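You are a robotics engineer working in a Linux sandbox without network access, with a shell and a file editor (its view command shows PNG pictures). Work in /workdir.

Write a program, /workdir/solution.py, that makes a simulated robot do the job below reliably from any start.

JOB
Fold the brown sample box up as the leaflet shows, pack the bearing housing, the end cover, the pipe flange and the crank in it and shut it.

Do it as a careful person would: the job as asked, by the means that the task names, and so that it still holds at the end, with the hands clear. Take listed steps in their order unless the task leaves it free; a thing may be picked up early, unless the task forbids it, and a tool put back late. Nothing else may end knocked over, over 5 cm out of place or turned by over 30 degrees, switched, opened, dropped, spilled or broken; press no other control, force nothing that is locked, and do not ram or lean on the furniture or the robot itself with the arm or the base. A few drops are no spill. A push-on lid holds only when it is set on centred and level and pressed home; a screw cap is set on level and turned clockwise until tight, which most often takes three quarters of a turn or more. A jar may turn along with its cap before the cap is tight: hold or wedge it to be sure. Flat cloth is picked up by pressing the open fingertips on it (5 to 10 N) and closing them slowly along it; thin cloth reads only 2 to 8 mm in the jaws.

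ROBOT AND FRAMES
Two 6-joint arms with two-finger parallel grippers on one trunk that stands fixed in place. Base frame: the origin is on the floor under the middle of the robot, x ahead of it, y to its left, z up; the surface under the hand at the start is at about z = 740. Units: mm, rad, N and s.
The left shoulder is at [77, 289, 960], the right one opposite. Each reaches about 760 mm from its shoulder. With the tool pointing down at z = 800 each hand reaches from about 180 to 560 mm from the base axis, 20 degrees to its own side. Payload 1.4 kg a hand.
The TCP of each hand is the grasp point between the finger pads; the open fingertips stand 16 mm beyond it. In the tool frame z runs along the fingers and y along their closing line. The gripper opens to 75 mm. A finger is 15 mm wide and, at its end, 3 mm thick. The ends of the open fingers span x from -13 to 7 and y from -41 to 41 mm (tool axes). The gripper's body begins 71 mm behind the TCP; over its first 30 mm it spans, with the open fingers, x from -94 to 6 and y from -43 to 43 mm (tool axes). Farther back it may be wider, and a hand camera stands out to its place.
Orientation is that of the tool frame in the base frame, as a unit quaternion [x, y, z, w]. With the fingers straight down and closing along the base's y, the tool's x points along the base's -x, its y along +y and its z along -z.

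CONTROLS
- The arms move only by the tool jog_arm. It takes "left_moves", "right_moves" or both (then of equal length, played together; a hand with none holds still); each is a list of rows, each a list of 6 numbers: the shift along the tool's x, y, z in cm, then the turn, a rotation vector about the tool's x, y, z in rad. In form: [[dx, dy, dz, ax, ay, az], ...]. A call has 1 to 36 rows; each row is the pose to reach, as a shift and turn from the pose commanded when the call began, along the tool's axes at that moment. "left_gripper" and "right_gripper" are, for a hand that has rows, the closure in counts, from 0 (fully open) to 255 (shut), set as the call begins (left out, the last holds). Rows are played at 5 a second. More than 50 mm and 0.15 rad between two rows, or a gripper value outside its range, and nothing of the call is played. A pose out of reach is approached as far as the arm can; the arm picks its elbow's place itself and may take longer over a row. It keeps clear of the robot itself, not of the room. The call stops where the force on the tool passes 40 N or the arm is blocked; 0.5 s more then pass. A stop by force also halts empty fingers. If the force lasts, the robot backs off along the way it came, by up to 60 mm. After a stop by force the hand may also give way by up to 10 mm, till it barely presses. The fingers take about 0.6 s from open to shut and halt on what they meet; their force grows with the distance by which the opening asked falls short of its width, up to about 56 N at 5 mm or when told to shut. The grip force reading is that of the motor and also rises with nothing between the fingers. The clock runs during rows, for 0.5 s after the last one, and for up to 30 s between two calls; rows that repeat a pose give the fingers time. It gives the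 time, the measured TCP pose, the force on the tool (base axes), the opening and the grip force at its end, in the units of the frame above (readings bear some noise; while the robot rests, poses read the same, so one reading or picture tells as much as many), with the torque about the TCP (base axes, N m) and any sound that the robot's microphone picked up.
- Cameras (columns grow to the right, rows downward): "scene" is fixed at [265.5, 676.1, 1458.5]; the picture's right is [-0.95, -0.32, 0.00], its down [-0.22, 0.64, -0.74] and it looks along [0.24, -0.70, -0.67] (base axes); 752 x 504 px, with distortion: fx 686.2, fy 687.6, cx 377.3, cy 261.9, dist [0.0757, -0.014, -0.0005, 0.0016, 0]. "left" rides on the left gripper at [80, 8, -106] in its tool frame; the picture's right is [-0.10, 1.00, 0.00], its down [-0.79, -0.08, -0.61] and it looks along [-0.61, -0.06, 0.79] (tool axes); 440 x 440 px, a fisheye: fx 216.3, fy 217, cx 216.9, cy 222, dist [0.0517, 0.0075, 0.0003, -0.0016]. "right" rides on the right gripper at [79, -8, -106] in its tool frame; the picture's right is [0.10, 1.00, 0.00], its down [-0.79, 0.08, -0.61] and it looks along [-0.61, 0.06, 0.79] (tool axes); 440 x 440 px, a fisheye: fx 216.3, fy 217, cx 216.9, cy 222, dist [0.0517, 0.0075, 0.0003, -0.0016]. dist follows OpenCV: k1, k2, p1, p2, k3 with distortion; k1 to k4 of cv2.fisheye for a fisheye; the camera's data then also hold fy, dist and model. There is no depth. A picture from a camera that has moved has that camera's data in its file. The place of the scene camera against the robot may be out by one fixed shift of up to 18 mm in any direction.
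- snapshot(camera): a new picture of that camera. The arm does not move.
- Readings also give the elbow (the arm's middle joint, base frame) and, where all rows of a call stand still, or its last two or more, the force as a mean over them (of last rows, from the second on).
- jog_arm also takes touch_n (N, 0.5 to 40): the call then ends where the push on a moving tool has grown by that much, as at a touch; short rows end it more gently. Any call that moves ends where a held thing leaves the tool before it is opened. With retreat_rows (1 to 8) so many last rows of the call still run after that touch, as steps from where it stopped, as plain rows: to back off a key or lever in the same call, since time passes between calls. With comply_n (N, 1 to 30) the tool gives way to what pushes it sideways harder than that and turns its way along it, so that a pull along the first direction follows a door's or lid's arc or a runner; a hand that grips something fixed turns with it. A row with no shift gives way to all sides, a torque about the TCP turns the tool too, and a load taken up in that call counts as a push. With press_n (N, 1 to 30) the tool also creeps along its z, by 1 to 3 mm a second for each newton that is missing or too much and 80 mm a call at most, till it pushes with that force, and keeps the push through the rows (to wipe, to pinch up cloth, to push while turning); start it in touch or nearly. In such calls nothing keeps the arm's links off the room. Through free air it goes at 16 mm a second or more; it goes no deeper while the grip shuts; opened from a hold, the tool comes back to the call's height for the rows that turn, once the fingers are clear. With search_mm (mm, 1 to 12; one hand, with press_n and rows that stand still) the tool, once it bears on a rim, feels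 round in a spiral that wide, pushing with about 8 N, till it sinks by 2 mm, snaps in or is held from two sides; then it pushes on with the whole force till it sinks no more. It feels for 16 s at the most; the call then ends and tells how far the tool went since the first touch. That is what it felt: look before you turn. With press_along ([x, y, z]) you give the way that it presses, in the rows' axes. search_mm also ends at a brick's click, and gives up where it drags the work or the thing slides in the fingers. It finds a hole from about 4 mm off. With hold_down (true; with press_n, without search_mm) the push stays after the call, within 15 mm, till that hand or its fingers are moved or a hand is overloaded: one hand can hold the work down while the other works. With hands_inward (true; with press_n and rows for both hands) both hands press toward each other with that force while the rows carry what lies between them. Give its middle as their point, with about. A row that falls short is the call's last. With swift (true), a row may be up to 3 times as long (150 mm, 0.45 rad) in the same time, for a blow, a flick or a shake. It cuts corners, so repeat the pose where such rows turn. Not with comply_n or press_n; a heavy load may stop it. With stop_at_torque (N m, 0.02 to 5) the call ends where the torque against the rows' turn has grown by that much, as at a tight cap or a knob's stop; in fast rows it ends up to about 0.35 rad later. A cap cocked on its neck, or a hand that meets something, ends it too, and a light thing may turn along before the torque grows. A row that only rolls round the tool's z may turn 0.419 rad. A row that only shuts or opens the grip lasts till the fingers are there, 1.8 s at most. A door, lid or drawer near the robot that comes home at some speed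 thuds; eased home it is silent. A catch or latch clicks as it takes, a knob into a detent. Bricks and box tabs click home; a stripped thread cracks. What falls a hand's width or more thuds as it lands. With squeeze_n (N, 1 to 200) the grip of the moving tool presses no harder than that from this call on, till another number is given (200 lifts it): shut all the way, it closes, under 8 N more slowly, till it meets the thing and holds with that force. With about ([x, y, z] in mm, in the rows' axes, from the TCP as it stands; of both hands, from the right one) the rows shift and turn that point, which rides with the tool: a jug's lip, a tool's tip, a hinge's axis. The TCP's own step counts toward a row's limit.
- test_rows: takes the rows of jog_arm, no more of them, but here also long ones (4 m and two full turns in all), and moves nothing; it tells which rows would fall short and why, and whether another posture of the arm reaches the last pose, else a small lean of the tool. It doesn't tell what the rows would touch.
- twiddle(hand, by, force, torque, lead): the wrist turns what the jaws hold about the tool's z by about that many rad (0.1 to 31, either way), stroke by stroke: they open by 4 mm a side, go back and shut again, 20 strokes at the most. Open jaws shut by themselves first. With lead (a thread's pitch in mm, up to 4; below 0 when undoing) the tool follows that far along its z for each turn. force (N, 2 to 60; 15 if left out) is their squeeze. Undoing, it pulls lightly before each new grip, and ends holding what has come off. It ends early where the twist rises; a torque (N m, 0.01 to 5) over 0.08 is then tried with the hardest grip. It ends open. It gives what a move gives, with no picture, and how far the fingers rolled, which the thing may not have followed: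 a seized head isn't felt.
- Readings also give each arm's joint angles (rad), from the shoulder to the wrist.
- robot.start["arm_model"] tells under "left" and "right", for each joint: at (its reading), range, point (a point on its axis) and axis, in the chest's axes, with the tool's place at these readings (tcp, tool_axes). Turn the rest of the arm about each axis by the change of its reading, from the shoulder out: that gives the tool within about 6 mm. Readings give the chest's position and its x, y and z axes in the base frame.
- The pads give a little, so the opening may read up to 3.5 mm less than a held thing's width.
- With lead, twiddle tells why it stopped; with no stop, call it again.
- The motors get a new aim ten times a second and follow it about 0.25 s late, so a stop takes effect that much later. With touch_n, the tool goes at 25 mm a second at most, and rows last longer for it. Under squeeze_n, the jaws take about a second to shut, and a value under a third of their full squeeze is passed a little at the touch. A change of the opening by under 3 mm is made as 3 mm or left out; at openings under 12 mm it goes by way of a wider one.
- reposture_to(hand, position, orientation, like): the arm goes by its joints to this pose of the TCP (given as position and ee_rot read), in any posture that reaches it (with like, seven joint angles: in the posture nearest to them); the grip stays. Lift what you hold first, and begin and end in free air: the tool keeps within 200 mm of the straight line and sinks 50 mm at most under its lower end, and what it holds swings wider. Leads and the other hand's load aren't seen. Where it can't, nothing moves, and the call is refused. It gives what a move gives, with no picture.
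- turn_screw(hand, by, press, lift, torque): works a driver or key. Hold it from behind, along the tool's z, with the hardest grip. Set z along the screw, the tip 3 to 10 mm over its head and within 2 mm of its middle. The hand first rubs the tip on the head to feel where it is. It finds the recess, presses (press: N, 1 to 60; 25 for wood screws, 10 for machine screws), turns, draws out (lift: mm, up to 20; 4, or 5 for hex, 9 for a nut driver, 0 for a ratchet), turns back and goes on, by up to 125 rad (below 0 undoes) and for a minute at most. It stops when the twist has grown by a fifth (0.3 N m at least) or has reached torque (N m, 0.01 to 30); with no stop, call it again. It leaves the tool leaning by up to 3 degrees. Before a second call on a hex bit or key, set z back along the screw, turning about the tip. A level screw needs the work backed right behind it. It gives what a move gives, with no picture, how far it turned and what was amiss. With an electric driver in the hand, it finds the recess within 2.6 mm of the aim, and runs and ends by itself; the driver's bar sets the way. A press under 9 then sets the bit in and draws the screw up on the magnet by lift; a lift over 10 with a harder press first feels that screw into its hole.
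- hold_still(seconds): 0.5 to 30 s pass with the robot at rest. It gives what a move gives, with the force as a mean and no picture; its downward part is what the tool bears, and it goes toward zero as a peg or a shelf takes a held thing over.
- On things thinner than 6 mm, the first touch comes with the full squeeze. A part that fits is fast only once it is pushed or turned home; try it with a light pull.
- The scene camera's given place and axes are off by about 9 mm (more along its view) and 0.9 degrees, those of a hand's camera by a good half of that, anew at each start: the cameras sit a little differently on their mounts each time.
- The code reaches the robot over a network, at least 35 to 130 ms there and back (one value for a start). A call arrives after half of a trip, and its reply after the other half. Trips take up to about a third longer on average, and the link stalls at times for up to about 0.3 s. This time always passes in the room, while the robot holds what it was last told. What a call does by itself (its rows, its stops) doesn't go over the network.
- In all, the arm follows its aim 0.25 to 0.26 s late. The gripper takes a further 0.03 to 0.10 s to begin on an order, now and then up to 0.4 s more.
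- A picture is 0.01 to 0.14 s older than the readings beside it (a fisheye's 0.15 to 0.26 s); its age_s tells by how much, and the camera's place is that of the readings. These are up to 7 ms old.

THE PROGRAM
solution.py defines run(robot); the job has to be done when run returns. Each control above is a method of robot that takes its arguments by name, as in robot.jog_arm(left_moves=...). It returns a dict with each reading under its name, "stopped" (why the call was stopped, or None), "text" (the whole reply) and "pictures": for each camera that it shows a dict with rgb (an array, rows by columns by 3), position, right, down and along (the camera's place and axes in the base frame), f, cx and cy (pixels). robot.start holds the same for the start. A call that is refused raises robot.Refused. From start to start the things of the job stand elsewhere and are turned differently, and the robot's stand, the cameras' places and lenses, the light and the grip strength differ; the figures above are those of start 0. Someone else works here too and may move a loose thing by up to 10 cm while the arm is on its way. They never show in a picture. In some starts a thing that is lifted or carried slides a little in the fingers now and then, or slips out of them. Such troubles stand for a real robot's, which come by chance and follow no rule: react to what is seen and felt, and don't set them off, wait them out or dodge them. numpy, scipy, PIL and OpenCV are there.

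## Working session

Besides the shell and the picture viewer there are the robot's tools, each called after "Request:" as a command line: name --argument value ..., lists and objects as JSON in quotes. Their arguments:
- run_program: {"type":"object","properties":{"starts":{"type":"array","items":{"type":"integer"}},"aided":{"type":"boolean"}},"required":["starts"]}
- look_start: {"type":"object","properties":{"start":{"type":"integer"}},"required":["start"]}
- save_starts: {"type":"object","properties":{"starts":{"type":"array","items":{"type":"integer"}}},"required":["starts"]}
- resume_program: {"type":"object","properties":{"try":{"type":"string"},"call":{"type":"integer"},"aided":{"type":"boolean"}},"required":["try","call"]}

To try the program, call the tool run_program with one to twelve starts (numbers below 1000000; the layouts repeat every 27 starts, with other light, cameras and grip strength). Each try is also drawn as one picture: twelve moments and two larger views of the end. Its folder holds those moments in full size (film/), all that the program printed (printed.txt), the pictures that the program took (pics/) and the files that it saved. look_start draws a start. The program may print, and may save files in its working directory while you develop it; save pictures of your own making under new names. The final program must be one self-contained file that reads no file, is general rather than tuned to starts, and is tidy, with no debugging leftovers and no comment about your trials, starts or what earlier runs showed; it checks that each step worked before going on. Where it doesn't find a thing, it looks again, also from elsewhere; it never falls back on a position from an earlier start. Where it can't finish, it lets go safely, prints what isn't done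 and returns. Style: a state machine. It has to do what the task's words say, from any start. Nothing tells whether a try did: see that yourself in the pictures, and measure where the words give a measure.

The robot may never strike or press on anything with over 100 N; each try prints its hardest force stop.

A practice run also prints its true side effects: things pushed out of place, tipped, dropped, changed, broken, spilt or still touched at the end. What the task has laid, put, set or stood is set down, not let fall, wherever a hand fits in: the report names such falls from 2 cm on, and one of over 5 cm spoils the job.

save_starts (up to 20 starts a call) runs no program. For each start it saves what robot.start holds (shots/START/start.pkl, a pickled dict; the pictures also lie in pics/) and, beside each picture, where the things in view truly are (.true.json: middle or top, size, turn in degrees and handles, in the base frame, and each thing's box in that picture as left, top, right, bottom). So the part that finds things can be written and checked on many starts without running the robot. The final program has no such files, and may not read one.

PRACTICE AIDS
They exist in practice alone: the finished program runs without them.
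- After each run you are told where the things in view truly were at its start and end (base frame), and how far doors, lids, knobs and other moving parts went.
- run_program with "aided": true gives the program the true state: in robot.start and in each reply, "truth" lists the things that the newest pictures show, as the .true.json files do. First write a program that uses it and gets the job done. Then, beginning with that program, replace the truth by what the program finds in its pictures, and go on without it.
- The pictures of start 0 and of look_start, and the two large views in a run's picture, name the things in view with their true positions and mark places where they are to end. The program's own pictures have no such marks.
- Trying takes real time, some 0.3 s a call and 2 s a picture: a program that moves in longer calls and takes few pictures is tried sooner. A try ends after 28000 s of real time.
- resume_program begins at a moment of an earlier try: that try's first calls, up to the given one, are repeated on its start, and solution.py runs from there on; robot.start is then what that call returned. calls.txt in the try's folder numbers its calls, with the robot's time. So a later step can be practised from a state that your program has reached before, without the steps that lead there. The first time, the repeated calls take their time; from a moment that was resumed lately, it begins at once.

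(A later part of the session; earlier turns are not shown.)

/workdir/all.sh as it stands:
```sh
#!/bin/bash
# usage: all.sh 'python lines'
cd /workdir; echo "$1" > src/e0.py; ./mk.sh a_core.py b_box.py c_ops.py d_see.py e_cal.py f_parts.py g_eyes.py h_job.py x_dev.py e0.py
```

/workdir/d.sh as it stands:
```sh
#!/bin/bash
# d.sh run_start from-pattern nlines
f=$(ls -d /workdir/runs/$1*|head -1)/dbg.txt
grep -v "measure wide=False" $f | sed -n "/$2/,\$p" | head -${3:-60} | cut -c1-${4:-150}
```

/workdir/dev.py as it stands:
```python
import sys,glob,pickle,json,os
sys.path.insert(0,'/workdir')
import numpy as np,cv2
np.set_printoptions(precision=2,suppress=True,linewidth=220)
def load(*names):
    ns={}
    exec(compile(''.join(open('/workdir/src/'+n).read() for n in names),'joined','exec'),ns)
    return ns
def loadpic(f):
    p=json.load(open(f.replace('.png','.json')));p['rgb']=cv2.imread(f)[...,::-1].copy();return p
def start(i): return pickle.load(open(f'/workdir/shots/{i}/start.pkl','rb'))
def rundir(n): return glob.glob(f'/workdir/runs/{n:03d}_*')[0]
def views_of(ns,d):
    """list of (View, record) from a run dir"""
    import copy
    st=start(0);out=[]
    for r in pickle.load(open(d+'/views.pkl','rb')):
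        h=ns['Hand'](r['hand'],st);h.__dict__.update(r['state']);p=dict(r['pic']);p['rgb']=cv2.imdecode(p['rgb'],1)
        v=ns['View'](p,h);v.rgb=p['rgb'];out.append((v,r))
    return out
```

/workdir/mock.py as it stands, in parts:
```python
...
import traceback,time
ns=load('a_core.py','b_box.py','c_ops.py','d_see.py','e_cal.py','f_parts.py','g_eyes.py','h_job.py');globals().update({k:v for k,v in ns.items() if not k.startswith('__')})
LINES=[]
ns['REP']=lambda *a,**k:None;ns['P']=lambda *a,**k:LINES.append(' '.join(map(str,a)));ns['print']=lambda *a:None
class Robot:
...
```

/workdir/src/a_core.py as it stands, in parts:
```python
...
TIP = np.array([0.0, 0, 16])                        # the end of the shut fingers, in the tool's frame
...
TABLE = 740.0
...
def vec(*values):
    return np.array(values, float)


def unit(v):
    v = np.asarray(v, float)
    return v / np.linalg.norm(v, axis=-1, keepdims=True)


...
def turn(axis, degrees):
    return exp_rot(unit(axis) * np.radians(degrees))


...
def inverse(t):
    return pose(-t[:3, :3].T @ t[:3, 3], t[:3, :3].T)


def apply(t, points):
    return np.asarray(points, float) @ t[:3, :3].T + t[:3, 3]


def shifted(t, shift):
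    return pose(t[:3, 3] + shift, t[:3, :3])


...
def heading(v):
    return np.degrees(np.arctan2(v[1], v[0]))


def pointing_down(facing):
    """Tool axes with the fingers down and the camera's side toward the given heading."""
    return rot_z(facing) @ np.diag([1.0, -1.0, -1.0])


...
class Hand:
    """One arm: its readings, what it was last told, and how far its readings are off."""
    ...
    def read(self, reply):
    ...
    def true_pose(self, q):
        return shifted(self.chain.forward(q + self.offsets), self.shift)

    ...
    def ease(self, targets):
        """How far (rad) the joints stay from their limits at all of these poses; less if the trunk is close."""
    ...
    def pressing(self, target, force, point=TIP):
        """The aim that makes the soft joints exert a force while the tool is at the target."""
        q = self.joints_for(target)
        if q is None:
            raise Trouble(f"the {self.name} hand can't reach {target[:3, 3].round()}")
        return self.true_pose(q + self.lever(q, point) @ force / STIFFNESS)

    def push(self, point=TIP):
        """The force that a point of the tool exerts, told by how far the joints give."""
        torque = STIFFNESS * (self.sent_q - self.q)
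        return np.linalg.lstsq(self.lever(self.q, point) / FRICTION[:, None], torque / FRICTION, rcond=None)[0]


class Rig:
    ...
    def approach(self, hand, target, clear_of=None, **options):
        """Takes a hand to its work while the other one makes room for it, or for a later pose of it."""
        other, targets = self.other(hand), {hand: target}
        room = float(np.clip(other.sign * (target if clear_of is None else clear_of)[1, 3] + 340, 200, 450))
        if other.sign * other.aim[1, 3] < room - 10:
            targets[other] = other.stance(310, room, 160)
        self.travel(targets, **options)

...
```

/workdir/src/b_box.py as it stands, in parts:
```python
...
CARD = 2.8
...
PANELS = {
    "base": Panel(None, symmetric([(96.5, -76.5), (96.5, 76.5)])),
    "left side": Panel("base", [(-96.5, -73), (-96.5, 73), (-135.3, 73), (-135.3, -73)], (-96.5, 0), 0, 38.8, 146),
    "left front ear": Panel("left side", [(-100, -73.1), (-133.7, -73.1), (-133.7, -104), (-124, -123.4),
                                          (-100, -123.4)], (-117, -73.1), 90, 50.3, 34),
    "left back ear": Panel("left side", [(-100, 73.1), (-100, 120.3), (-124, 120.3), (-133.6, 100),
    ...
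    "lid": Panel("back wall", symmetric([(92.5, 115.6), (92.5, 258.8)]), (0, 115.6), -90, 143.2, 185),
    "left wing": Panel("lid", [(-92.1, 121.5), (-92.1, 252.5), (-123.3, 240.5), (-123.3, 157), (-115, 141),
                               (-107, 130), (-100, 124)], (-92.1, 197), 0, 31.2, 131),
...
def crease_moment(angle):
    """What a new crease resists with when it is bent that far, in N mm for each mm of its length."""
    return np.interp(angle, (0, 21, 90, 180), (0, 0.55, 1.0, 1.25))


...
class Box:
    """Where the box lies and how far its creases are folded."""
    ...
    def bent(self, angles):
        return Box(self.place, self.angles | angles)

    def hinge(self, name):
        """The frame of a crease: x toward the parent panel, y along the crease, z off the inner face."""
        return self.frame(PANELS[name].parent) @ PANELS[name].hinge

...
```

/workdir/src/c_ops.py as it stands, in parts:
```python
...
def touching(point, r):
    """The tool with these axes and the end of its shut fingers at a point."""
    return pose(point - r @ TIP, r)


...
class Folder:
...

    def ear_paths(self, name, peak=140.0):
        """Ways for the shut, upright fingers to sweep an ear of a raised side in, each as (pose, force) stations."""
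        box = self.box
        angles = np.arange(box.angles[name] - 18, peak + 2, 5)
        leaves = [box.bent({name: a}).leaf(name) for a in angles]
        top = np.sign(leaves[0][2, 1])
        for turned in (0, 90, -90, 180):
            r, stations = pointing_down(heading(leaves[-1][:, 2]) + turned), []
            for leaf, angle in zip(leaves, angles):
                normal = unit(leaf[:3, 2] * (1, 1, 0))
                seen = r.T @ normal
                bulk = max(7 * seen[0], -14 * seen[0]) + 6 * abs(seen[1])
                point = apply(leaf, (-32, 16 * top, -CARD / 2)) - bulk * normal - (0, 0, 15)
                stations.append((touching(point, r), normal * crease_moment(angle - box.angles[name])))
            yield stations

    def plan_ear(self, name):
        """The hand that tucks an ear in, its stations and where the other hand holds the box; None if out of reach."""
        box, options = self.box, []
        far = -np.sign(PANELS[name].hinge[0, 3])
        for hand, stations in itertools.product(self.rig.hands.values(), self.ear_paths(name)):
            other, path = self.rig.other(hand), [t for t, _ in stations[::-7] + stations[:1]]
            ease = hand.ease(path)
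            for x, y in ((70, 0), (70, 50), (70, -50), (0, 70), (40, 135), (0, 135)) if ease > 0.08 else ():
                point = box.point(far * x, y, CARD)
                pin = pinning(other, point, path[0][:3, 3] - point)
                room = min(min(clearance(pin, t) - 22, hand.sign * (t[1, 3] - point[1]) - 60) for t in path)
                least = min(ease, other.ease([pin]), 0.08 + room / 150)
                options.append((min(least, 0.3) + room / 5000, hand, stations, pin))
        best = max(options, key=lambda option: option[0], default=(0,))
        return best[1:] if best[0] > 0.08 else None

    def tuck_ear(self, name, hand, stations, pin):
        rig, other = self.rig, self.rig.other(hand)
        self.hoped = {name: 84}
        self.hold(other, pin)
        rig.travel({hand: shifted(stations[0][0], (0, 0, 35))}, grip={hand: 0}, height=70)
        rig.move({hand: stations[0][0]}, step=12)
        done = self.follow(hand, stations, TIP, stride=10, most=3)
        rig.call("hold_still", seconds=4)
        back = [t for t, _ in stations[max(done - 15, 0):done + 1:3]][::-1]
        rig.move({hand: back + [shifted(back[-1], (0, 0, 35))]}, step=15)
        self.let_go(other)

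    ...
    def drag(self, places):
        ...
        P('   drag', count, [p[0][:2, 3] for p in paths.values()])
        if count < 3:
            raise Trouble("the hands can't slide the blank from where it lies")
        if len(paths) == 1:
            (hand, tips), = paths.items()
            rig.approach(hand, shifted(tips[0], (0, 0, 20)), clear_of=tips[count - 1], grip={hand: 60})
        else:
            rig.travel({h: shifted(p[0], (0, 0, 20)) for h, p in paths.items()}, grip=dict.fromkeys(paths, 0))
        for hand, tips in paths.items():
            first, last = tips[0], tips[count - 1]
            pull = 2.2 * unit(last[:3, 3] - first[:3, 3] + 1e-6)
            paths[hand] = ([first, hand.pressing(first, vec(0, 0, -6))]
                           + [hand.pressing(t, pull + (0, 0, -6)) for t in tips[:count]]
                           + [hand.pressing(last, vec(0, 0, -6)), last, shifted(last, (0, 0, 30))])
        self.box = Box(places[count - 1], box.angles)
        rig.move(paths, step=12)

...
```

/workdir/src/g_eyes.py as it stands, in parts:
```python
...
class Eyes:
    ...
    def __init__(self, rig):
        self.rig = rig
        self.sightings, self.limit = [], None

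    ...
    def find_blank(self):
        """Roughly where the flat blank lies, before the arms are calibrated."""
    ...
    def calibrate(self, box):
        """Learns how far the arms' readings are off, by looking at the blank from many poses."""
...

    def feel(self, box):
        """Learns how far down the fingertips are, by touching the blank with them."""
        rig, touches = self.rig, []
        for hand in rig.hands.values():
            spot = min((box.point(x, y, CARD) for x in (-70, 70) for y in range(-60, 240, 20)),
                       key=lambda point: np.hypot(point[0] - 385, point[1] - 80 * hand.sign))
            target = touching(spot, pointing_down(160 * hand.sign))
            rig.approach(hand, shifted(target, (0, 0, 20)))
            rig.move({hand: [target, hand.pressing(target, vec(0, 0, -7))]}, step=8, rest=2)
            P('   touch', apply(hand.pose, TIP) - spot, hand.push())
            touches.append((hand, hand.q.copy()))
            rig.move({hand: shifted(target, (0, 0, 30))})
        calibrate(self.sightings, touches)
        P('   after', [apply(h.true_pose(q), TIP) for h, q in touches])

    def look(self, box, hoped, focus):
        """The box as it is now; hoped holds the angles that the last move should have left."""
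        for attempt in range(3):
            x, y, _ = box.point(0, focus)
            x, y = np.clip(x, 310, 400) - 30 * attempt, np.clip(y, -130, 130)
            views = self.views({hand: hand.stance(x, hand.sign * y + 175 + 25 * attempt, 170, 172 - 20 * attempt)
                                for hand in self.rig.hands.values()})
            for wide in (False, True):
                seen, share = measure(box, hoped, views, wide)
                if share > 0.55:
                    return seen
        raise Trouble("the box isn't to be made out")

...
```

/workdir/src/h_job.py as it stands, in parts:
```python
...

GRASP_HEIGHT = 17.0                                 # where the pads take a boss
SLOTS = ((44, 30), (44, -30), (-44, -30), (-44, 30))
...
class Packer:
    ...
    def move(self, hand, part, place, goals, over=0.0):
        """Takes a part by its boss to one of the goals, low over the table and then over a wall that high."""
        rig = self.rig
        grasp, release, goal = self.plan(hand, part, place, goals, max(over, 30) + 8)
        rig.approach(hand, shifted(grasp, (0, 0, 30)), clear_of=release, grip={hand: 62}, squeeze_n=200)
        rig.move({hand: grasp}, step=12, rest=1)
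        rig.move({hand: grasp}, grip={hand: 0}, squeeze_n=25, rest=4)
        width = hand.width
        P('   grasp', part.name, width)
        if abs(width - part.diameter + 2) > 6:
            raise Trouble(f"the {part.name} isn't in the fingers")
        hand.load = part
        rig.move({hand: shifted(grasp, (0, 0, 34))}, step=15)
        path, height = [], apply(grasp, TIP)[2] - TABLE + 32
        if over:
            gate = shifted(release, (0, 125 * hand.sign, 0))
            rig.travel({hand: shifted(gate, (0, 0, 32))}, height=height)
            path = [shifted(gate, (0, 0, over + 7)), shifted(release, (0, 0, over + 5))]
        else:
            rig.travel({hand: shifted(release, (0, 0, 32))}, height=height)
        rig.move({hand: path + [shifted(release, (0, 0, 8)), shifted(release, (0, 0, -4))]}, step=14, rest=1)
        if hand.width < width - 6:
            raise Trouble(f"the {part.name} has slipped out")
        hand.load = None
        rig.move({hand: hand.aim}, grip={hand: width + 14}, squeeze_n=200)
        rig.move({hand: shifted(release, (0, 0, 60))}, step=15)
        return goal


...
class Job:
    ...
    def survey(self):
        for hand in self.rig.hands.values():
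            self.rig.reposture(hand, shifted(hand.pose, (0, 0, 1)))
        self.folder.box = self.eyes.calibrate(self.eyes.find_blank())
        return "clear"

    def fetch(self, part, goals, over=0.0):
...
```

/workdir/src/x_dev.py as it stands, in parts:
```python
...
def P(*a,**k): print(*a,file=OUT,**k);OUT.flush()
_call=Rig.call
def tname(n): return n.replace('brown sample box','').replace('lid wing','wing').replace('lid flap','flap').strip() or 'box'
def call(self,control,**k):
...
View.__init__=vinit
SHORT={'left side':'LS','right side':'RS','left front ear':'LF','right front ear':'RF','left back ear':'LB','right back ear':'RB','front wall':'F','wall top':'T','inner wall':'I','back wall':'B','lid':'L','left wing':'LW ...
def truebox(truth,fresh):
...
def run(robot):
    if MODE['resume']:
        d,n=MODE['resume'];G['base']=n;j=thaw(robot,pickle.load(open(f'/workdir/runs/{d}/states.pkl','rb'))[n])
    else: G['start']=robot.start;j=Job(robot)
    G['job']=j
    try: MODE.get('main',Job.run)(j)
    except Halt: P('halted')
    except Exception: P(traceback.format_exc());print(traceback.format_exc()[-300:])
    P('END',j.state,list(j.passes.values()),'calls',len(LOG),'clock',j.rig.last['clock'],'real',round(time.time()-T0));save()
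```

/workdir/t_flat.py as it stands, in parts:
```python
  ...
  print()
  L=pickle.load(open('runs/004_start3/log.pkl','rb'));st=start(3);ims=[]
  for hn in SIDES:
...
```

```bash
cd /workdir && grep -l "ear done" runs/*/dbg.txt; for r in $(grep -l "ear done" runs/*/dbg.txt | tail -3); do echo $r; grep -B2 -A1 "ear done" $r | cut -c1-250 | head -24; done; sed -n '/def follow/,/return done/p' src/c_ops_r52.txt
```

```text
runs/015_start3/dbg.txt
runs/016_start3/dbg.txt
runs/018_start3/dbg.txt
runs/020_start3/dbg.txt
runs/024_start3/dbg.txt
runs/025_start3/dbg.txt
runs/026_start3/dbg.txt
runs/024_start3/dbg.txt
39 swept l [-103.   -2.   67.]  F [-1.   0.1  1.8] w24 g0 | LS=87 LF=-13 LB=-13 | [382.  -9.] -86.0 
43 ear l [-78. -63.  24.] err[ -2.9 -10.6  -0.7] F [-0.1  1.8 -0.8] w0 g41 | LF=137 LS=90 | [382.  -9.] -86.2 
44 ear done l [-73. -93.  58.]  F [-0.1  0.   1.3] w0 g40 | LF=79 LS=87 | [382.  -9.] -86.2 
48 ear l [-75.  61.  25.] err[ 0.3  8.8 -0.2] F [ 0.3 -1.2  0.4] w0 g40 | LB=139 | [382.  -9.] -86.2 
49 ear done l [-75.  88.  55.]  F [ 0.4 -0.2  1.8] w0 g40 | LB=80 LS=84 | [382.  -9.] -86.2 
59 rolled r [110. -32.  12.]  F [ -0.    0.5 -17.2] w35 g15 | RS=39 | [380. -14.] -85.9 
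--
80 swept r [102.  -4.  69.]  F [0.8 0.3 1.4] w25 g0 | RS=88 RF=-17 RB=-17 | [380. -11.] -86.5 
84 ear r [ 78. -66.  24.] err[  3.5 -12.7  -0.3] F [ 0.2  1.7 -1.5] w0 g40 | RF=135 RS=90 | [380. -11.] -86.0 
85 ear done r [ 71. -95.  57.]  F [0.2 0.2 2. ] w0 g40 | RF=77 RS=88 | [380. -11.] -86.0 
89 ear r [76. 59. 24.] err[ 0.5  7.6 -0.4] F [-0.1 -0.8  0.2] w0 g40 | RB=139 RS=89 | [380. -11.] -86.0 
90 ear done r [71. 89. 54.]  F [ 0.4 -0.1  2.1] w0 g40 | RB=80 RS=84 | [380. -11.] -86.0 
carry right 10
runs/025_start3/dbg.txt
42 swept l [-102.   -3.   67.]  F [-0.5  0.1  1.5] w24 g0 | LS=95 LF=-42 LB=-42 | [382.  -9.] -86.0 
46 ear l [-92. -91.  24.] err[-21.9 -36.5   1.9] F [ 1.1  5.7 -4.4] w0 g40 | LF=43 LS=93 | [384.  -9.] -86.7 
47 ear done l [-73. -96.  55.]  F [ 0.3 -0.7  0.8] w0 g40 | LF=10 | [384.  -9.] -86.7 
51 ear l [-73.  78.  27.] err[-1.5 24.8  4.1] F [ 1.  -3.5 -0.4] w0 g40 | LB=95 LS=92 | [383. -10.] -86.4 
52 ear done l [-74.  95.  53.]  F [ 0.3 -0.3  1.6] w0 g40 | LB=54 | [383. -10.] -86.4 
62 rolled r [110. -29.  12.]  F [ -0.1  -0.1 -17.2] w35 g15 | RS=39 | [382. -13.] -86.2 
--
86 swept r [100.  -4.  66.]  F [1.2 0.2 2.4] w25 g0 | RS=94 RF=-42 RB=-42 | [381.  -8.] -86.5 
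90 ear r [ 84. -85.  24.] err[ 13.5 -30.    1.8] F [-0.5  4.3 -4.7] w0 g40 | RF=69 RS=92 | [383.  -8.] -85.9 
91 ear done r [ 75. -96.  55.]  F [-0.7 -0.7  2.1] w0 g40 | RF=35 | [383.  -8.] -85.9 
95 ear r [76. 67. 23.] err[ 3.2 14.4 -0.2] F [-0.6 -1.6  0.3] w0 g40 | RB=130 | [382.  -7.] -85.9 
96 ear done r [73. 95. 53.]  F [-0.1 -0.   1.8] w0 g40 | RB=75 | [382.  -7.] -85.9 
Traceback (most recent call last):
runs/026_start3/dbg.txt
37 swept l [-104.   -3.   60.]  F [-0.5  0.1  1.3] w24 g0 | LS=82 | [382.  -9.] -86.2 
45 ear l [-81. -55.  27.] err[-6.2 -1.2  1.3] F [-0.8  1.4 -0.7] w0 g40 | LF=150 LS=84 | [382.  -9.] -86.2 
46 ear done l [-79. -95.  59.]  F [ 0.2 -0.5  1.9] w0 g40 | LF=86 | [382.  -9.] -86.2 
54 ear l [-80.  53.  22.] err[-6.9 -0.4 -2.4] F [-0.1 -0.8  0.6] w0 g40 | LB=154 LS=86 | [382.  -9.] -86.2 
55 ear done l [-77.  94.  55.]  F [ 0.2 -0.2  1.8] w0 g41 | LB=89 LS=85 | [382.  -9.] -86.2 
65 rolled r [110. -31.  12.]  F [ -0.    0.  -17.4] w34 g14 | RS=39 | [381. -12.] -85.9 
--
85 swept r [104.  -1.  60.]  F [0.5 0.2 0.5] w24 g0 | RS=82 | [381.  -9.] -86.4 
93 ear r [ 79. -57.  27.] err[ 4.3 -2.3  1.7] F [ 0.8  1.4 -1.3] w0 g38 | RF=142 RS=84 | [381.  -9.] -86.2 
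94 ear done r [ 78. -97.  60.]  F [-0.2 -0.2  1. ] w0 g38 | RF=81 | [381.  -9.] -86.2 
103 ear r [77. 61. 24.] err[ 3.4  6.7 -1.2] F [ 0.4 -1.6  0.2] w0 g38 | RB=138 RS=92 | [381.  -9.] -86.4 
104 ear done r [79. 96. 53.]  F [0.1 0.2 2.1] w0 g38 | RB=80 RS=89 | [381.  -9.] -86.4 
carry right 13
    def follow(self, hand, stations, point, stride=8, most=5.0):
        """Leads a point of the tool through (pose, force) stations, pushing harder where it lags.

        Returns the index of the station that it got to."""
        track = np.array([apply(target, point) for target, _ in stations])
        forward = unit(np.gradient(track, axis=0))
        last = len(stations) - 1
        done, extra, tries = 0, 0.0, 0
        for _ in range(2 * last // stride + 3):
            goal = min(done + stride, last)
            path = []
            for i in np.linspace(done, goal, 4)[1:].round().astype(int):
                friction = np.clip(3 * forward[i], -1, 1) * (0.6, 0.6, 1.5)
                path.append(hand.pressing(stations[i][0], stations[i][1] + friction + extra * forward[i], point))
            self.rig.move({hand: path}, step=12)
            done = int(np.argmin(np.linalg.norm(track - apply(hand.pose, point), axis=1)))
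            if VERBOSE: REP(hand, f'follow {done}/{goal}/{last} extra {extra:.1f}', point, stations[goal][0])
            lag = (track[goal] - apply(hand.pose, point)) @ forward[goal]
            extra = float(np.clip(extra + 0.2 * lag, -2, most))
            tries += goal == last
            if done >= last - 1 or tries == 4:
                break
        return done
```

```bash
cd /workdir && cat > ed.py <<'EOF'
def sub(f,a,b,n=1):
    s=open('/workdir/src/'+f).read();assert s.count(a)>=1,(f,a);open('/workdir/src/'+f,'w').write(s.replace(a,b,n))
def between(f,a,b,new):
    s=open('/workdir/src/'+f).read();i=s.index(a);j=s.index(b,i) if b else len(s);open('/workdir/src/'+f,'w').write(s[:i]+new+s[j:])
EOF
python3 - <<'EOF'
from ed import *
between('c_ops.py','    def ear_paths(','    def plan_ear(','''    def ear_paths(self, name, peak=135.0):
        """Ways for the shut fingers to sweep an ear of a raised side in, each as (pose, force) stations.

        The tips lead and push low down; a push near the top would tip the side in and jam the ear on the card."""
        box = self.box
        angles = np.arange(box.angles[name] - 18, peak + 2, 5)
        leaves = [box.bent({name: a}).leaf(name) for a in angles]
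        top = np.sign(leaves[0][2, 1])
        lean = turn(box.hinge(PANELS[name].parent)[:3, 1], -22)
        for turned in (0, 90, -90, 180):
            r, stations = lean @ pointing_down(heading(box.place[:, 0]) + turned), []
            for leaf, angle in zip(leaves, angles):
                normal = unit(leaf[:3, 2] * (1, 1, 0))
                point = apply(leaf, (-36, -6 * top, -CARD / 2)) - np.abs(r.T @ normal) @ (7.5, 3.5, 0) * normal
                point[2] = TABLE + np.interp(angle, (0, 90), (11, 18))
                stations.append((touching(point, r), normal * 0.9 * crease_moment(angle - box.angles[name])))
            yield stations

''')
between('g_eyes.py','    def feel(','    def look(','''    def feel(self, box):
        """Learns how far down the fingertips are, by touching the blank with them."""
        rig = self.rig
        spots = [box.point(x, y, CARD) for x in (-70, 0, 70) for y in range(-130, 261, 30)]
        for hand in rig.hands.values():
            spots.sort(key=lambda point: np.hypot(point[0] - 385, point[1] - 80 * hand.sign))
            targets = (touching(spot, pointing_down(160 * hand.sign)) for spot in spots)
            target = next((t for t in targets if hand.ease([t, shifted(t, (0, 0, 40))]) > 0.1), None)
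            if target is not None:
                rig.approach(hand, shifted(target, (0, 0, 20)))
                rig.move({hand: [target, hand.pressing(target, vec(0, 0, -7))]}, step=8, rest=2)
                P('   touch', apply(hand.pose, TIP) - apply(target, TIP), hand.push())
                self.touches.append((hand, hand.q.copy()))
                rig.move({hand: shifted(target, (0, 0, 30))})
        calibrate(self.sightings, self.touches)
        P('   after', [apply(h.true_pose(q), TIP) for h, q in self.touches])

''')
sub('g_eyes.py','self.sightings, self.limit = [], None','self.sightings, self.touches, self.limit = [], [], None')
sub('h_job.py','''self.eyes.calibrate(self.eyes.find_blank())
''','''self.eyes.calibrate(self.eyes.find_blank())
        self.eyes.feel(self.folder.box)
''')
sub('h_job.py','GRASP_HEIGHT = 17.0','GRASP_HEIGHT = 19.5')
sub('h_job.py','''        rig.move({hand: grasp}, step=12, rest=1)
        rig.move({hand: grasp}, grip={hand: 0}, squeeze_n=25, rest=4)
        width = hand.width
''','''        for _ in range(3):
            rig.move({hand: grasp}, step=12, rest=1, grip={hand: 62}, squeeze_n=200)
            rig.move({hand: grasp}, grip={hand: 0}, squeeze_n=25, rest=4)
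            width = hand.width
            if width < part.diameter + 4:
                break
            rig.move({hand: grasp}, grip={hand: 62}, squeeze_n=200)
            grasp, release = (shifted(t, (0, 0, 4)) for t in (grasp, release))
''')
sub('c_ops.py','''        for hand, tips in paths.items():
            first, last = tips[0], tips[count - 1]
''','''        if MODE.get('drag'): return MODE['drag'](self, paths, count, places)
        for hand, tips in paths.items():
            first, last = tips[0], tips[count - 1]
''')
s=open('mock.py').read().replace("ns['REP']=","ns['MODE']={};ns['REP']=");open('mock.py','w').write(s)
EOF
./all.sh "
MODE['resume']=('057_start3',178);MODE['stop']=lambda j:j.passes['ears']>9 or j.passes['flap']>0 or j.passes['front']>12
"
```

```text
(no output)
```

Request:
resume_program --try "057_start3" --call 178 --aided true

```text
start 3: the program ran to its end; ended at 662 s after 166 calls; force stops 0; side effects: none; picture: runs/058_start3/film.png
truly, at the start (base frame, mm): brown sample box middle [411.0, -25.0, 741.0], turned -83.0 degrees; bearing housing middle [277.0, 190.0, 751.0], turned -87.0 degrees; brown sample box inside top [413.0, -25.0, 743.0], turned -83.0 degrees; end cover middle [433.0, 278.0, 751.0], turned 3.0 degrees; pipe flange middle [459.0, -294.0, 752.0], turned -11.0 degrees; crank middle [296.0, -242.0, 751.0], turned 163.0 degrees; brown sample box right front ear middle [330.0, -153.0, 741.0], turned to 0.0 degrees (shut 90.0, open 0.0); brown sample box wall top middle [293.0, -40.0, 741.0], turned to 0.0 degrees (shut 90.0, open 0.0); brown sample box inner wall middle [271.0, -43.0, 741.0], turned to 0.0 degrees (shut 90.0, open 0.0); brown sample box front wall middle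 [316.0, -38.0, 741.0], turned to -0.0 degrees (shut 90.0, open 0.0); brown sample box right side middle [426.0, -140.0, 741.0], turned to 0.0 degrees (shut 90.0, open 0.0); brown sample box left front ear middle [299.0, 77.0, 741.0], turned to 0.0 degrees (shut 90.0, open 0.0); brown sample box left side middle [396.0, 90.0, 741.0], turned to 0.0 degrees (shut 90.0, open 0.0); brown sample box right back ear middle [521.0, -127.0, 741.0], turned to 0.0 degrees (shut 90.0, open 0.0); brown sample box back wall middle [507.0, -12.0, 741.0], turned to -0.0 degrees (shut 90.0, open 0.0); brown sample box left back ear middle [491.0, 102.0, 741.0], turned to 0.0 degrees (shut 90.0, open 0.0)
truly, at the end (base frame, mm): brown sample box middle [382.0, -49.0, 742.0], turned -73.0 degrees; bearing housing middle [391.0, 381.0, 751.0], turned -13.0 degrees; brown sample box inside top [383.0, -48.0, 743.0], turned -73.0 degrees; end cover middle [486.0, 380.0, 751.0], turned -42.0 degrees; pipe flange middle [480.0, -394.0, 752.0], turned 93.0 degrees; crank middle [381.0, -395.0, 751.0], turned -137.0 degrees; brown sample box left front ear middle [261.0, 11.0, 761.0], turned to 5.0 degrees (shut 90.0, open 0.0); brown sample box right side middle [411.0, -143.0, 761.0], turned to 83.7 degrees (shut 90.0, open 0.0); brown sample box right back ear middle [501.0, -131.0, 759.0], turned to -43.3 degrees (shut 90.0, open 0.0); brown sample box back wall middle [474.0, -21.0, 742.0], turned to 0.1 degrees (shut 90.0, open 0.0); brown sample box left side middle [354.0, 42.0, 761.0], turned to 94.7 degrees (shut 90.0, open 0.0); brown sample box front wall middle [290.0, -77.0, 742.0], turned to -0.0 degrees (shut 90.0, open 0.0); brown sample box wall top middle [268.0, -84.0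, 742.0], turned to 0.8 degrees (shut 90.0, open 0.0); brown sample box inner wall middle [246.0, -91.0, 742.0], turned to 1.4 degrees (shut 90.0, open 0.0); brown sample box right front ear middle [329.0, -186.0, 759.0], turned to -43.2 degrees (shut 90.0, open 0.0); brown sample box right lid wing middle [594.0, -95.0, 742.0], turned to 0.0 degrees (shut 90.0, open 0.0)
truly, parts that move: brown sample box right front ear turns from 90 (shut) to 0 (open) degrees: 0 at the start, -78.9 to 0 on the way, -43.2 at the end; brown sample box wall top turns from 90 (shut) to 0 (open) degrees: 0 at the start, 0 to 5.3 on the way, 0.8 at the end; brown sample box inner wall turns from 90 (shut) to 0 (open) degrees: 0 at the start, 0 to 4 on the way, 1.4 at the end; brown sample box front wall turns from 90 (shut) to 0 (open) degrees: -0 at the start, -11.1 to 0.3 on the way, -0 at the end; brown sample box right side turns from 90 (shut) to 0 (open) degrees: 0 at the start, 0 to 160.8 on the way, 83.7 at the end; brown sample box left front ear turns from 90 (shut) to 0 (open) degrees: 0 at the start, -78.9 to 27.7 on the way, 5 at the end; brown sample box left side turns from 90 (shut) to 0 (open) degrees: 0 at the start, 0 to 160.7 on the way, 94.7 at the end; brown sample box right back ear turns from 90 (shut) to 0 (open) degrees: 0 at the start, -78.9 to 0.3 on the way, -43.3 at the end
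```

```bash
cd /workdir; ./d.sh 058 "ears #1" 150
```

```text
178 t=0 ears #1
   > tuck_ear left front ear left
      192 l follow 21/39 extra 3.0 [-95.1 -80.4  15.8] F [ 6.3  3.8 -4.8] w 0.0
195 t=348 ears #2
    seen (378,-9,-83.5) LS88 RS84 LF8 RF-44 LB-43 RB-43
    true (379,-10,-83.6) LS95 RS84 LF5 RF-44 LB-44 RB-44
    OFF {'LS': -7} [1.4 0. ]
   > tuck_ear left front ear left
      210 l follow 9/29 extra 3.0 [-89.5 -96.1  15.5] F [ 5.2  5.5 -5.1] w 0.0
213 t=386 ears #3
    seen (380,-11,-83.1) LS90 RS84 LF6 RF-44 LB-42 RB-43
    true (380,-12,-82.9) LS95 RS84 LF5 RF-43 LB-44 RB-44
    OFF {'LS': -5} [1.  0.2]
   > tuck_ear left front ear left
      228 l follow 9/29 extra 3.0 [-90.5 -91.4  14.9] F [ 6.3  4.1 -4.5] w 0.0
231 t=424 ears #4
    seen (380,-15,-81.8) LS90 RS84 LF6 RF-44 LB-41 RB-43
    true (380,-16,-81.9) LS95 RS84 LF5 RF-43 LB-44 RB-43
   > tuck_ear left front ear left
      246 l follow 9/29 extra 3.0 [-89.5 -96.8  15.1] F [ 5.5  5.5 -5. ] w 0.0
249 t=462 ears #5
    seen (381,-18,-81.3) LS92 RS84 LF4 RF-44 LB-42 RB-43
    true (382,-18,-81.5) LS95 RS84 LF5 RF-43 LB-44 RB-43
   > tuck_ear left front ear left
      265 l follow 9/30 extra 3.0 [-91.6 -87.3  15.4] F [ 6.5  3.8 -5.2] w 0.0
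268 t=501 ears #6
    seen (382,-21,-79.7) LS96 RS82 LF4 RF-44 LB-41 RB-43
    true (382,-23,-79.6) LS95 RS84 LF5 RF-43 LB-44 RB-43
   > tuck_ear left front ear left
      284 l follow 7/30 extra 3.0 [-94.  -81.3  14.1] F [ 6.3  3.4 -4.3] w 0.0
287 t=541 ears #7
    seen (381,-27,-77.9) LS96 RS82 LF4 RF-45 LB-42 RB-43
    true (381,-28,-77.7) LS95 RS84 LF5 RF-43 LB-44 RB-43
   > tuck_ear left front ear left
      303 l follow 9/30 extra 3.0 [-87.8 -95.5  15.8] F [ 5.8  5.  -5.5] w 0.0
306 t=582 ears #8
    seen (382,-30,-77.4) LS96 RS81 LF3 RF-45 LB-43 RB-43
    true (383,-31,-77.1) LS95 RS84 LF5 RF-43 LB-43 RB-43
   > tuck_ear left front ear left
      322 l follow 9/30 extra 3.0 [-91.7 -85.4  14.4] F [ 6.   3.4 -4.2] w 0.0
325 t=622 ears #9
    seen (382,-36,-74.9) LS97 RS81 LF2 RF-45 LB-45 RB-43
    true (382,-37,-74.6) LS95 RS84 LF5 RF-43 LB-43 RB-43
   > tuck_ear left front ear left
      341 l follow 9/30 extra 3.0 [-91.1 -87.4  14.7] F [ 6.   3.7 -4.6] w 0.0
halted
END ears [1, 5, 2, 6, 10, 0, 0, 0, 0, 0, 0] calls 166 clock 662.1 real 884
```

```bash
cd /workdir && cat > tr.py <<'EOF'
from dev import *
ns=load('a_core.py','b_box.py');globals().update({k:v for k,v in ns.items() if not k.startswith('__')})
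np.set_printoptions(precision=1)
SHORT={'left side':'LS','right side':'RS','left front ear':'LF','right front ear':'RF','left back ear':'LB','right back ear':'RB','front wall':'F','wall top':'T','inner wall':'I','back wall':'B','lid':'L','left wing':'LW','right wing':'RW','flap':'FL'}
def tname(n): return n.replace('brown sample box','').replace('lid wing','wing').replace('lid flap','flap').strip() or 'box'
d=glob.glob(f'runs/{sys.argv[1]}*')[0];a,b=int(sys.argv[2]),int(sys.argv[3]);hs=sys.argv[4:]
L=pickle.load(open(d+'/log.pkl','rb'));S=pickle.load(open(d+'/states.pkl','rb'));base=min(S)
ks=[k for k in S if k>=b and S[k]['box']] or [max(S)]
prev={}
for n in range(a,b+1):
    l=L[n-base-1];k=min([k for k in S if k>=n] or [max(S)]);s=S[k];place=s['box'][0];out=f"{n} {l['name'][:4]} "
    for hn in hs:
        h=Hand(hn,s['start']);h.__dict__.update(s['hands'][hn]);h.q=l['q'][hn];h.sent_q=l['sent'][hn]
        t=inverse(place)@h.pose
        out+=f"{hn[0]} {apply(t,TIP)} aim {apply(inverse(place)@h.aim,TIP)} z{(100*t[:2,2]).round()} F{place[:3,:3].T@h.push()} w{l['r'].get(hn+'_gripper_width',0):.0f} "
    T={SHORT[tname(t['name'])]:t['now'] for t in l['r'].get('truth',[]) if tname(t['name']) in SHORT}
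    out+=' '.join(f'{k}{v:.0f}' for k,v in T.items() if abs(v-prev.get(k,0))>0.9);prev.update(T);print(out,l['r'].get('heard',''))
EOF
python3 tr.py 058 182 195 left; python3 tr.py 057_start3 182 196 left; sed -n 34,47p runs/026_start3/dbg.txt | cut -c1-200; grep -n "follow" runs/026_start3/dbg.txt | sed -n 1,40p | cut -c1-200
```

```text
182 jog_ l [-133.4  -81.2   13.2] aim [-133.5  -83.5   11. ] z[38.  1.] F[ 0.7  0.2 -2.8] w0 LF-43 RB-44 RS82 LS82 RF-44 
183 jog_ l [-109.5 -105.8   11.7] aim [-108.7 -109.3   12.2] z[39. -0.] F[ 0.2 -0.6  0.9] w0 LF6 LS93 
184 jog_ l [ -95.3 -106.9   14.5] aim [-72.7 -97.7  18.1] z[33.  0.] F[ 3.8  0.8 -4.7] w0 LF22 F-3 LS102 T2 
185 jog_ l [ -89.6 -103.8   15.3] aim [-44.2 -64.9  30.1] z[31. -3.] F[ 5.7  4.3 -5.3] w0 RS83 B2 F-8 T4 LS112 I3 
186 jog_ l [-95.  -87.6  15.4] aim [-40.5 -49.7  33.6] z[28.  1.] F[ 6.9  3.8 -4.9] w0 LS114 F-10 
187 jog_ l [-94.7 -87.1  15.3] aim [-40.5 -49.7  33.6] z[28.  1.] F[ 6.7  3.6 -4.3] w0  
188 jog_ l [-95.4 -82.7  16.9] aim [-43.2 -46.3  32.6] z[27.  2.] F[ 6.8  3.7 -5.8] w0  
189 jog_ l [-96.6 -80.8  16.3] aim [-43.2 -46.3  32.6] z[27.  2.] F[ 6.9  3.6 -5.3] w0  
190 jog_ l [-95.8 -80.6  16.1] aim [-43.2 -46.3  32.6] z[27.  3.] F[ 6.7  3.3 -4.7] w0  
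191 jog_ l [-95.6 -80.6  15.5] aim [-46.1 -43.2  31.4] z[27.  1.] F[ 6.3  3.7 -4.5] w0  
192 jog_ l [-95.1 -80.4  15.8] aim [-46.1 -43.2  31.4] z[27.  1.] F[ 6.3  3.8 -4.8] w0  
193 hold l [-94.6 -80.4  15.6] aim [-46.1 -43.2  31.4] z[27.  1.] F[ 6.2  3.8 -4.5] w0 LF20 
194 jog_ l [-127.4 -100.6   43.6] aim [-124.8  -99.    46. ] z[37. -1.] F[-0.4 -0.1  1.9] w0 LF5 B0 LS95 F-0 T1 
195 jog_ l [-127.6 -100.4   43.6] aim [-124.8  -99.    46. ] z[37. -1.] F[-0.4 -0.1  1.8] w0 I1 
182 jog_ l [-133.9  -77.5   20.7] aim [-134.   -79.6   18.8] z[0. 1.] F[ 0.5 -0.2 -2. ] w0 LF-43 RB-44 RS82 LS82 RF-44 
183 jog_ l [-113.5 -103.    21.4] aim [-111.7 -104.9   23.7] z[ 1. -1.] F[ 0.2 -0.2  1.3] w0 LF-9 LS86 
184 jog_ l [-83.7 -97.7  27. ] aim [-78.  -93.8  27.8] z[1. 1.] F[ 0.9  0.3 -0.9] w0 LF41 LS93 
185 jog_ l [-84.4 -97.5  26.5] aim [-68.  -82.4  26.7] z[-5. -4.] F[ 2.2  1.2 -2.4] w0  
186 jog_ l [-84.9 -95.1  26.9] aim [-50.8 -53.3  33.6] z[-5. -4.] F[ 3.7  4.3 -3.1] w0  
187 jog_ l [-84.9 -93.9  27.2] aim [-47.1 -47.1  35.5] z[-5. -3.] F[ 4.   4.9 -3.2] w0 LF42 
188 jog_ l [-84.2 -92.4  27.2] aim [-50.  -44.9  34.1] z[-6. -3.] F[ 3.5  5.  -2.9] w0 LF46 
189 jog_ l [-83.7 -91.8  27.6] aim [-50.  -44.9  34.1] z[-6. -3.] F[ 3.7  5.  -3.4] w0  
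190 jog_ l [-84.6 -91.3  27.3] aim [-53.2 -42.8  32.6] z[-6. -4.] F[ 3.3  5.4 -3.5] w0  
191 jog_ l [-84.2 -90.9  27.5] aim [-53.2 -42.8  32.6] z[-6. -4.] F[ 3.1  5.2 -3.3] w0  
192 jog_ l [-84.3 -91.   27.7] aim [-53.2 -42.8  32.6] z[-6. -4.] F[ 3.3  5.3 -3.6] w0  
193 jog_ l [-83.9 -90.5  27.6] aim [-53.2 -42.8  32.6] z[-6. -4.] F[ 3.3  5.3 -3.6] w0  
194 hold l [-83.9 -90.5  27.6] aim [-53.2 -42.8  32.6] z[-6. -4.] F[ 3.3  5.3 -3.6] w0  
195 jog_ l [-121.5 -102.6   53.9] aim [-120.2 -100.9   56.2] z[-1. -1.] F[-0.3  0.2  1.7] w0 LF14 
196 jog_ l [-121.3 -102.2   54. ] aim [-120.2 -100.9   56.2] z[-1. -1.] F[-0.2  0.2  1.7] w0  
134 follow 33/32/70 extra 0.1 r [  1. -81.  74.] err[0.9 3.1 1.6] F [-0.3  2.4 -1.2] w24 g1 | I=25 T=9 F=72 RF=87 | [401. -53.] -1.7 
135 follow 41/41/70 extra -0.5 r [  0. -57.  69.] err[0.2 1.6 1.2] F [-0.3  1.8 -3.8] w24 g0 | I=27 T=10 F=91 LF=91 RF=90 | [401. -53.] -1.7 
136 follow 47/49/70 extra -0.6 r [  1. -48.  63.] err[0.9 0.4 5. ] F [-0.1  2.4 -6.5] w24 g0 | I=36 T=20 | [401. -53.] -1.7 
137 follow 54/55/70 extra 0.2 r [  0. -42.  50.] err[0.1 3.  2.1] F [-0.1  1.4 -6.1] w24 g0 | I=37 T=43 LF=93 RS=86 | [401. -53.] -1.7 
138 follow 62/62/70 extra 0.5 r [  1. -41.  35.] err[ 0.7  3.4 -1. ] F [-0.4 -0.4 -5.9] w24 g0 | T=69 LF=96 RS=88 LS=86 | [401. -53.] -1.7 
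139 follow 70/70/70 extra 0.4 r [  1. -47.  20.] err[ 0.6  2.6 -3.8] F [-0.2 -1.  -6.5] w24 g0 | T=97 LF=94 LS=90 RS=90 | [401. -53.] -1.7 
140 peak [88.  79.5 54.7] r [  1. -48.  20.]  F [-0.2 -0.9 -6.6] w24 g0 | LF=91 | [401. -53.] -1.7 
141 swept r [  -2. -104.  101.]  F [ 0.1 -0.5  1.4] w24 g0 | I=20 T=55 F=52 LF=87 | [401. -53.] -1.7 
31:131 follow 8/8/70 extra 0.0 r [   0. -146.   27.] err[ 0.3  0.9 -0.9] F [-0.1  2.8  1.2] w25 g1 | I=23 T=7 F=10 | [401. -53.] -1.5 
32:132 follow 16/16/70 extra 0.1 r [   1. -132.   51.] err[ 0.2 -1.8  0.4] F [-0.2  4.   0.3] w25 g2 | I=29 B=2 T=11 F=20 | [401. -53.] -1.7 2
33:133 follow 24/24/70 extra 0.3 r [   0. -108.   64.] err[ 0.3  1.3 -0.7] F [-0.3  3.1  0.9] w25 g0 | B=0 F=47 RF=83 | [401. -53.] -1.5 
34:134 follow 33/32/70 extra 0.1 r [  1. -81.  74.] err[0.9 3.1 1.6] F [-0.3  2.4 -1.2] w24 g1 | I=25 T=9 F=72 RF=87 | [401. -53.] -1.7 
35:135 follow 41/41/70 extra -0.5 r [  0. -57.  69.] err[0.2 1.6 1.2] F [-0.3  1.8 -3.8] w24 g0 | I=27 T=10 F=91 LF=91 RF=90 | [401. -53.] -1.7 
36:136 follow 47/49/70 extra -0.6 r [  1. -48.  63.] err[0.9 0.4 5. ] F [-0.1  2.4 -6.5] w24 g0 | I=36 T=20 | [401. -53.] -1.7 
37:137 follow 54/55/70 extra 0.2 r [  0. -42.  50.] err[0.1 3.  2.1] F [-0.1  1.4 -6.1] w24 g0 | I=37 T=43 LF=93 RS=86 | [401. -53.] -1.7 
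38:138 follow 62/62/70 extra 0.5 r [  1. -41.  35.] err[ 0.7  3.4 -1. ] F [-0.4 -0.4 -5.9] w24 g0 | T=69 LF=96 RS=88 LS=86 | [401. -53.] -1.7 
39:139 follow 70/70/70 extra 0.4 r [  1. -47.  20.] err[ 0.6  2.6 -3.8] F [-0.2 -1.  -6.5] w24 g0 | T=97 LF=94 LS=90 RS=90 | [401. -53.] -1.7 
```

```bash
cd /workdir && python3 - <<'EOF'
from ed import *
between('c_ops.py','    def ear_paths(','    def plan_ear(','''    def ear_paths(self, name, peak=138.0):
        """Ways for the shut fingers to sweep an ear of a raised side in, each as (pose, force) stations.

        The tips lead and begin low down: a push near the top would tip the side in and jam the ear on the card."""
        box = self.box
        angles = np.arange(box.angles[name] - 18, peak + 2, 5)
        leaves = [box.bent({name: a}).leaf(name) for a in angles]
        top, side = np.sign(leaves[0][2, 1]), box.hinge(PANELS[name].parent)
        for turned in (30, 60, 90, 0, -30, -60, -90):
            r = turn(side[:3, 1], -20) @ pointing_down(heading(side[:, 0]) - top * turned)
            stations = []
            for leaf, angle in zip(leaves, angles):
                normal = unit(leaf[:3, 2] * (1, 1, 0))
                seen = r.T @ normal
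                bulk = max(7.5 * seen[0], -12 * seen[0]) + 4 * abs(seen[1])
                point = apply(leaf, (-39, 0, -CARD / 2)) - bulk * normal
                point[2] = TABLE + np.interp(angle, (20, 80), (12, 22))
                stations.append((touching(point, r), normal * 0.9 * crease_moment(angle - box.angles[name])))
            yield stations

''')
sub('c_ops.py','''        self.hoped = {name: 84}
''','''        self.hoped = {name: 84}
        P('      facing', heading((inverse(self.box.place) @ stations[0][0])[:, 0]), heading(stations[0][0][:, 0]), apply(inverse(self.box.place) @ pin, TIP))
''')
sub('c_ops.py',"options.append((min(least, 0.3) + room / 5000, hand, stations, pin))","options.append((min(least, 0.2) + room / 1e5 - len(options) / 1e3, hand, stations, pin))")
EOF
python3 mock.py 3 | grep facing;python3 mock.py 10 | grep facing; python3 mock.py 11 | grep facing; python3 - <<'EOF'
from dev import *
ns=load('a_core.py','b_box.py');globals().update({k:v for k,v in ns.items() if not k.startswith('__')})
b=Box(np.eye(4),{'left side':85,'right side':85})
for n in PANELS:
    if 'ear' in n: print(n,np.sign(b.leaf(n)[2,1]),heading(b.hinge(PANELS[n].parent)[:,0]),heading(b.bent({n:90}).leaf(n)[:,2]))
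EOF
```

```text
      facing -31.566703966140963 -121.56670396614095 [70.   0.   2.8]
      facing -31.566703966140963 -121.56670396614095 [70.   0.   2.8]
      facing -148.43329603385905 121.56670396614095 [-70.    0.    2.8]
      facing -148.43329603385905 121.56670396614095 [-70.    0.    2.8]
      facing -31.566703966140963 -121.56670396614095 [70.   0.   2.8]
      facing -31.566703966140963 -121.56670396614095 [70.   0.   2.8]
      facing -148.43329603385905 121.56670396614095 [-70.    0.    2.8]
      facing -148.43329603385905 121.56670396614095 [-70.    0.    2.8]
      facing 31.566703966140963 121.56670396614095 [70.  -0.   2.8]
      facing 31.566703966140963 121.56670396614095 [70.  -0.   2.8]
      facing 148.43329603385902 -121.566703966141 [-70.   -0.    2.8]
      facing 148.43329603385902 -121.566703966141 [-70.   -0.    2.8]
left front ear 1.0 0.0 90.0
left back ear -1.0 0.0 -90.0
right front ear -1.0 180.0 90.0
right back ear 1.0 180.0 -90.00000000000001
```

```bash
cd /workdir && python3 - <<'EOF'
from ed import *
sub('c_ops.py',"- top * turned","+ top * turned")
EOF
./all.sh "
MODE['resume']=('057_start3',178)
def stop(j):
    b=j.folder.box
    return j.passes['ears']>7 or j.passes['flap']>0 or j.passes['front']>10 or (j.passes['ears']>3 and b.angles['left front ear']<60)
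MODE['stop']=stop
"
```

```text
(no output)
```

Request:
resume_program --try "057_start3" --call 178 --aided true

```text
start 3: the program ran to its end; ended at 409 s after 51 calls; force stops 0; side effects: none; picture: runs/059_start3/film.png
truly, at the start (base frame, mm): brown sample box middle [411.0, -25.0, 741.0], turned -83.0 degrees; bearing housing middle [277.0, 190.0, 751.0], turned -87.0 degrees; brown sample box inside top [413.0, -25.0, 743.0], turned -83.0 degrees; end cover middle [433.0, 278.0, 751.0], turned 3.0 degrees; pipe flange middle [459.0, -294.0, 752.0], turned -11.0 degrees; crank middle [296.0, -242.0, 751.0], turned 163.0 degrees; brown sample box right front ear middle [330.0, -153.0, 741.0], turned to 0.0 degrees (shut 90.0, open 0.0); brown sample box wall top middle [293.0, -40.0, 741.0], turned to 0.0 degrees (shut 90.0, open 0.0); brown sample box inner wall middle [271.0, -43.0, 741.0], turned to 0.0 degrees (shut 90.0, open 0.0); brown sample box front wall middle [316.0, -38.0, 741.0], turned to -0.0 degrees (shut 90.0, open 0.0); brown sample box right side middle [426.0, -140.0, 741.0], turned to 0.0 degrees (shut 90.0, open 0.0); brown sample box left front ear middle [299.0, 77.0, 741.0], turned to 0.0 degrees (shut 90.0, open 0.0); brown sample box left side middle [396.0, 90.0, 741.0], turned to 0.0 degrees (shut 90.0, open 0.0); brown sample box right back ear middle [521.0, -127.0, 741.0], turned to 0.0 degrees (shut 90.0, open 0.0); brown sample box back wall middle [507.0, -12.0, 741.0], turned to -0.0 degrees (shut 90.0, open 0.0); brown sample box left back ear middle [491.0, 102.0, 741.0], turned to 0.0 degrees (shut 90.0, open 0.0)
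truly, at the end (base frame, mm): brown sample box middle [425.0, -31.0, 741.0], turned -110.0 degrees; bearing housing middle [391.0, 381.0, 751.0], turned -13.0 degrees; brown sample box inside top [427.0, -32.0, 743.0], turned -110.0 degrees; end cover middle [486.0, 380.0, 751.0], turned -42.0 degrees; pipe flange middle [480.0, -394.0, 752.0], turned 93.0 degrees; crank middle [381.0, -395.0, 751.0], turned -137.0 degrees; brown sample box right side middle [391.0, -124.0, 761.0], turned to 82.5 degrees (shut 90.0, open 0.0); brown sample box left front ear middle [367.0, 79.0, 760.0], turned to 32.5 degrees (shut 90.0, open 0.0); brown sample box wall top middle [314.0, 10.0, 742.0], turned to 0.1 degrees (shut 90.0, open 0.0); brown sample box inner wall middle [293.0, 18.0, 742.0], turned to -0.0 degrees (shut 90.0, open 0.0); brown sample box front wall middle [335.0, 2.0, 742.0], turned to 0.0 degrees (shut 90.0, open 0.0); brown sample box right front ear middle [300.0, -108.0, 759.0], turned to -43.4 degrees (shut 90.0, open 0.0); brown sample box right back ear middle [469.0, -169.0, 759.0], turned to -43.6 degrees (shut 90.0, open 0.0); brown sample box back wall middle [516.0, -65.0, 742.0], turned to 0.1 degrees (shut 90.0, open 0.0); brown sample box left side middle [459.0, 58.0, 761.0], turned to 92.5 degrees (shut 90.0, open 0.0); brown sample box right lid wing middle [566.0, -197.0, 742.0], turned to 0.0 degrees (shut 90.0, open 0.0)
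truly, parts that move: brown sample box right front ear turns from 90 (shut) to 0 (open) degrees: 0 at the start, -43.5 to 0 on the way, -43.4 at the end; brown sample box wall top turns from 90 (shut) to 0 (open) degrees: 0 at the start, 0 to 0.1 on the way, 0.1 at the end; brown sample box inner wall turns from 90 (shut) to 0 (open) degrees: 0 at the start, 0 to 0 on the way, -0 at the end; brown sample box front wall turns from 90 (shut) to 0 (open) degrees: -0 at the start, -0 to 0.1 on the way, 0 at the end; brown sample box right side turns from 90 (shut) to 0 (open) degrees: 0 at the start, 0 to 82.5 on the way, 82.5 at the end; brown sample box left front ear turns from 90 (shut) to 0 (open) degrees: 0 at the start, -43.4 to 66.1 on the way, 32.5 at the end; brown sample box left side turns from 90 (shut) to 0 (open) degrees: 0 at the start, 0 to 92.8 on the way, 92.5 at the end; brown sample box right back ear turns from 90 (shut) to 0 (open) degrees: 0 at the start, -43.7 to 0 on the way, -43.6 at the end
```

```bash
cd /workdir; ./d.sh 059 "ears #1" 150
```

```text
178 t=0 ears #1
   > tuck_ear left front ear left
      facing -31.56670396614097 -117.12594657157366 [70.  -0.   2.8]
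      190 l follow 39/40 extra 3.0 [-78.6 -63.6  17.3] F [ 1.5  4.8 -2.9] w 0.0
193 t=341 ears #2
    seen (397,-6,-94.1) LS87 RS82 LF31 RF-43 LB-44 RB-43
    true (398,-7,-94.2) LS92 RS82 LF31 RF-44 LB-44 RB-44
   > tuck_ear left front ear left
      facing -31.56670396614095 -125.69170115545022 [70.   0.   2.8]
      208 l follow 21/25 extra 3.0 [-73.5 -69.8  21.7] F [ 1.6  5.8 -4. ] w 0.0
211 t=376 ears #3
    seen (411,-14,-101.5) LS90 RS82 LF30 RF-42 LB-44 RB-43
    true (411,-15,-101.5) LS92 RS82 LF31 RF-43 LB-44 RB-44
   > tuck_ear left front ear left
      facing -31.566703966140963 -133.10044708485844 [70.   0.   2.8]
      226 l follow 23/25 extra 3.0 [-72.3 -65.5  21.1] F [ 1.3  5.3 -2.8] w 0.0
halted
END ears [1, 5, 2, 6, 4, 0, 0, 0, 0, 0, 0] calls 51 clock 409.0 real 162
```

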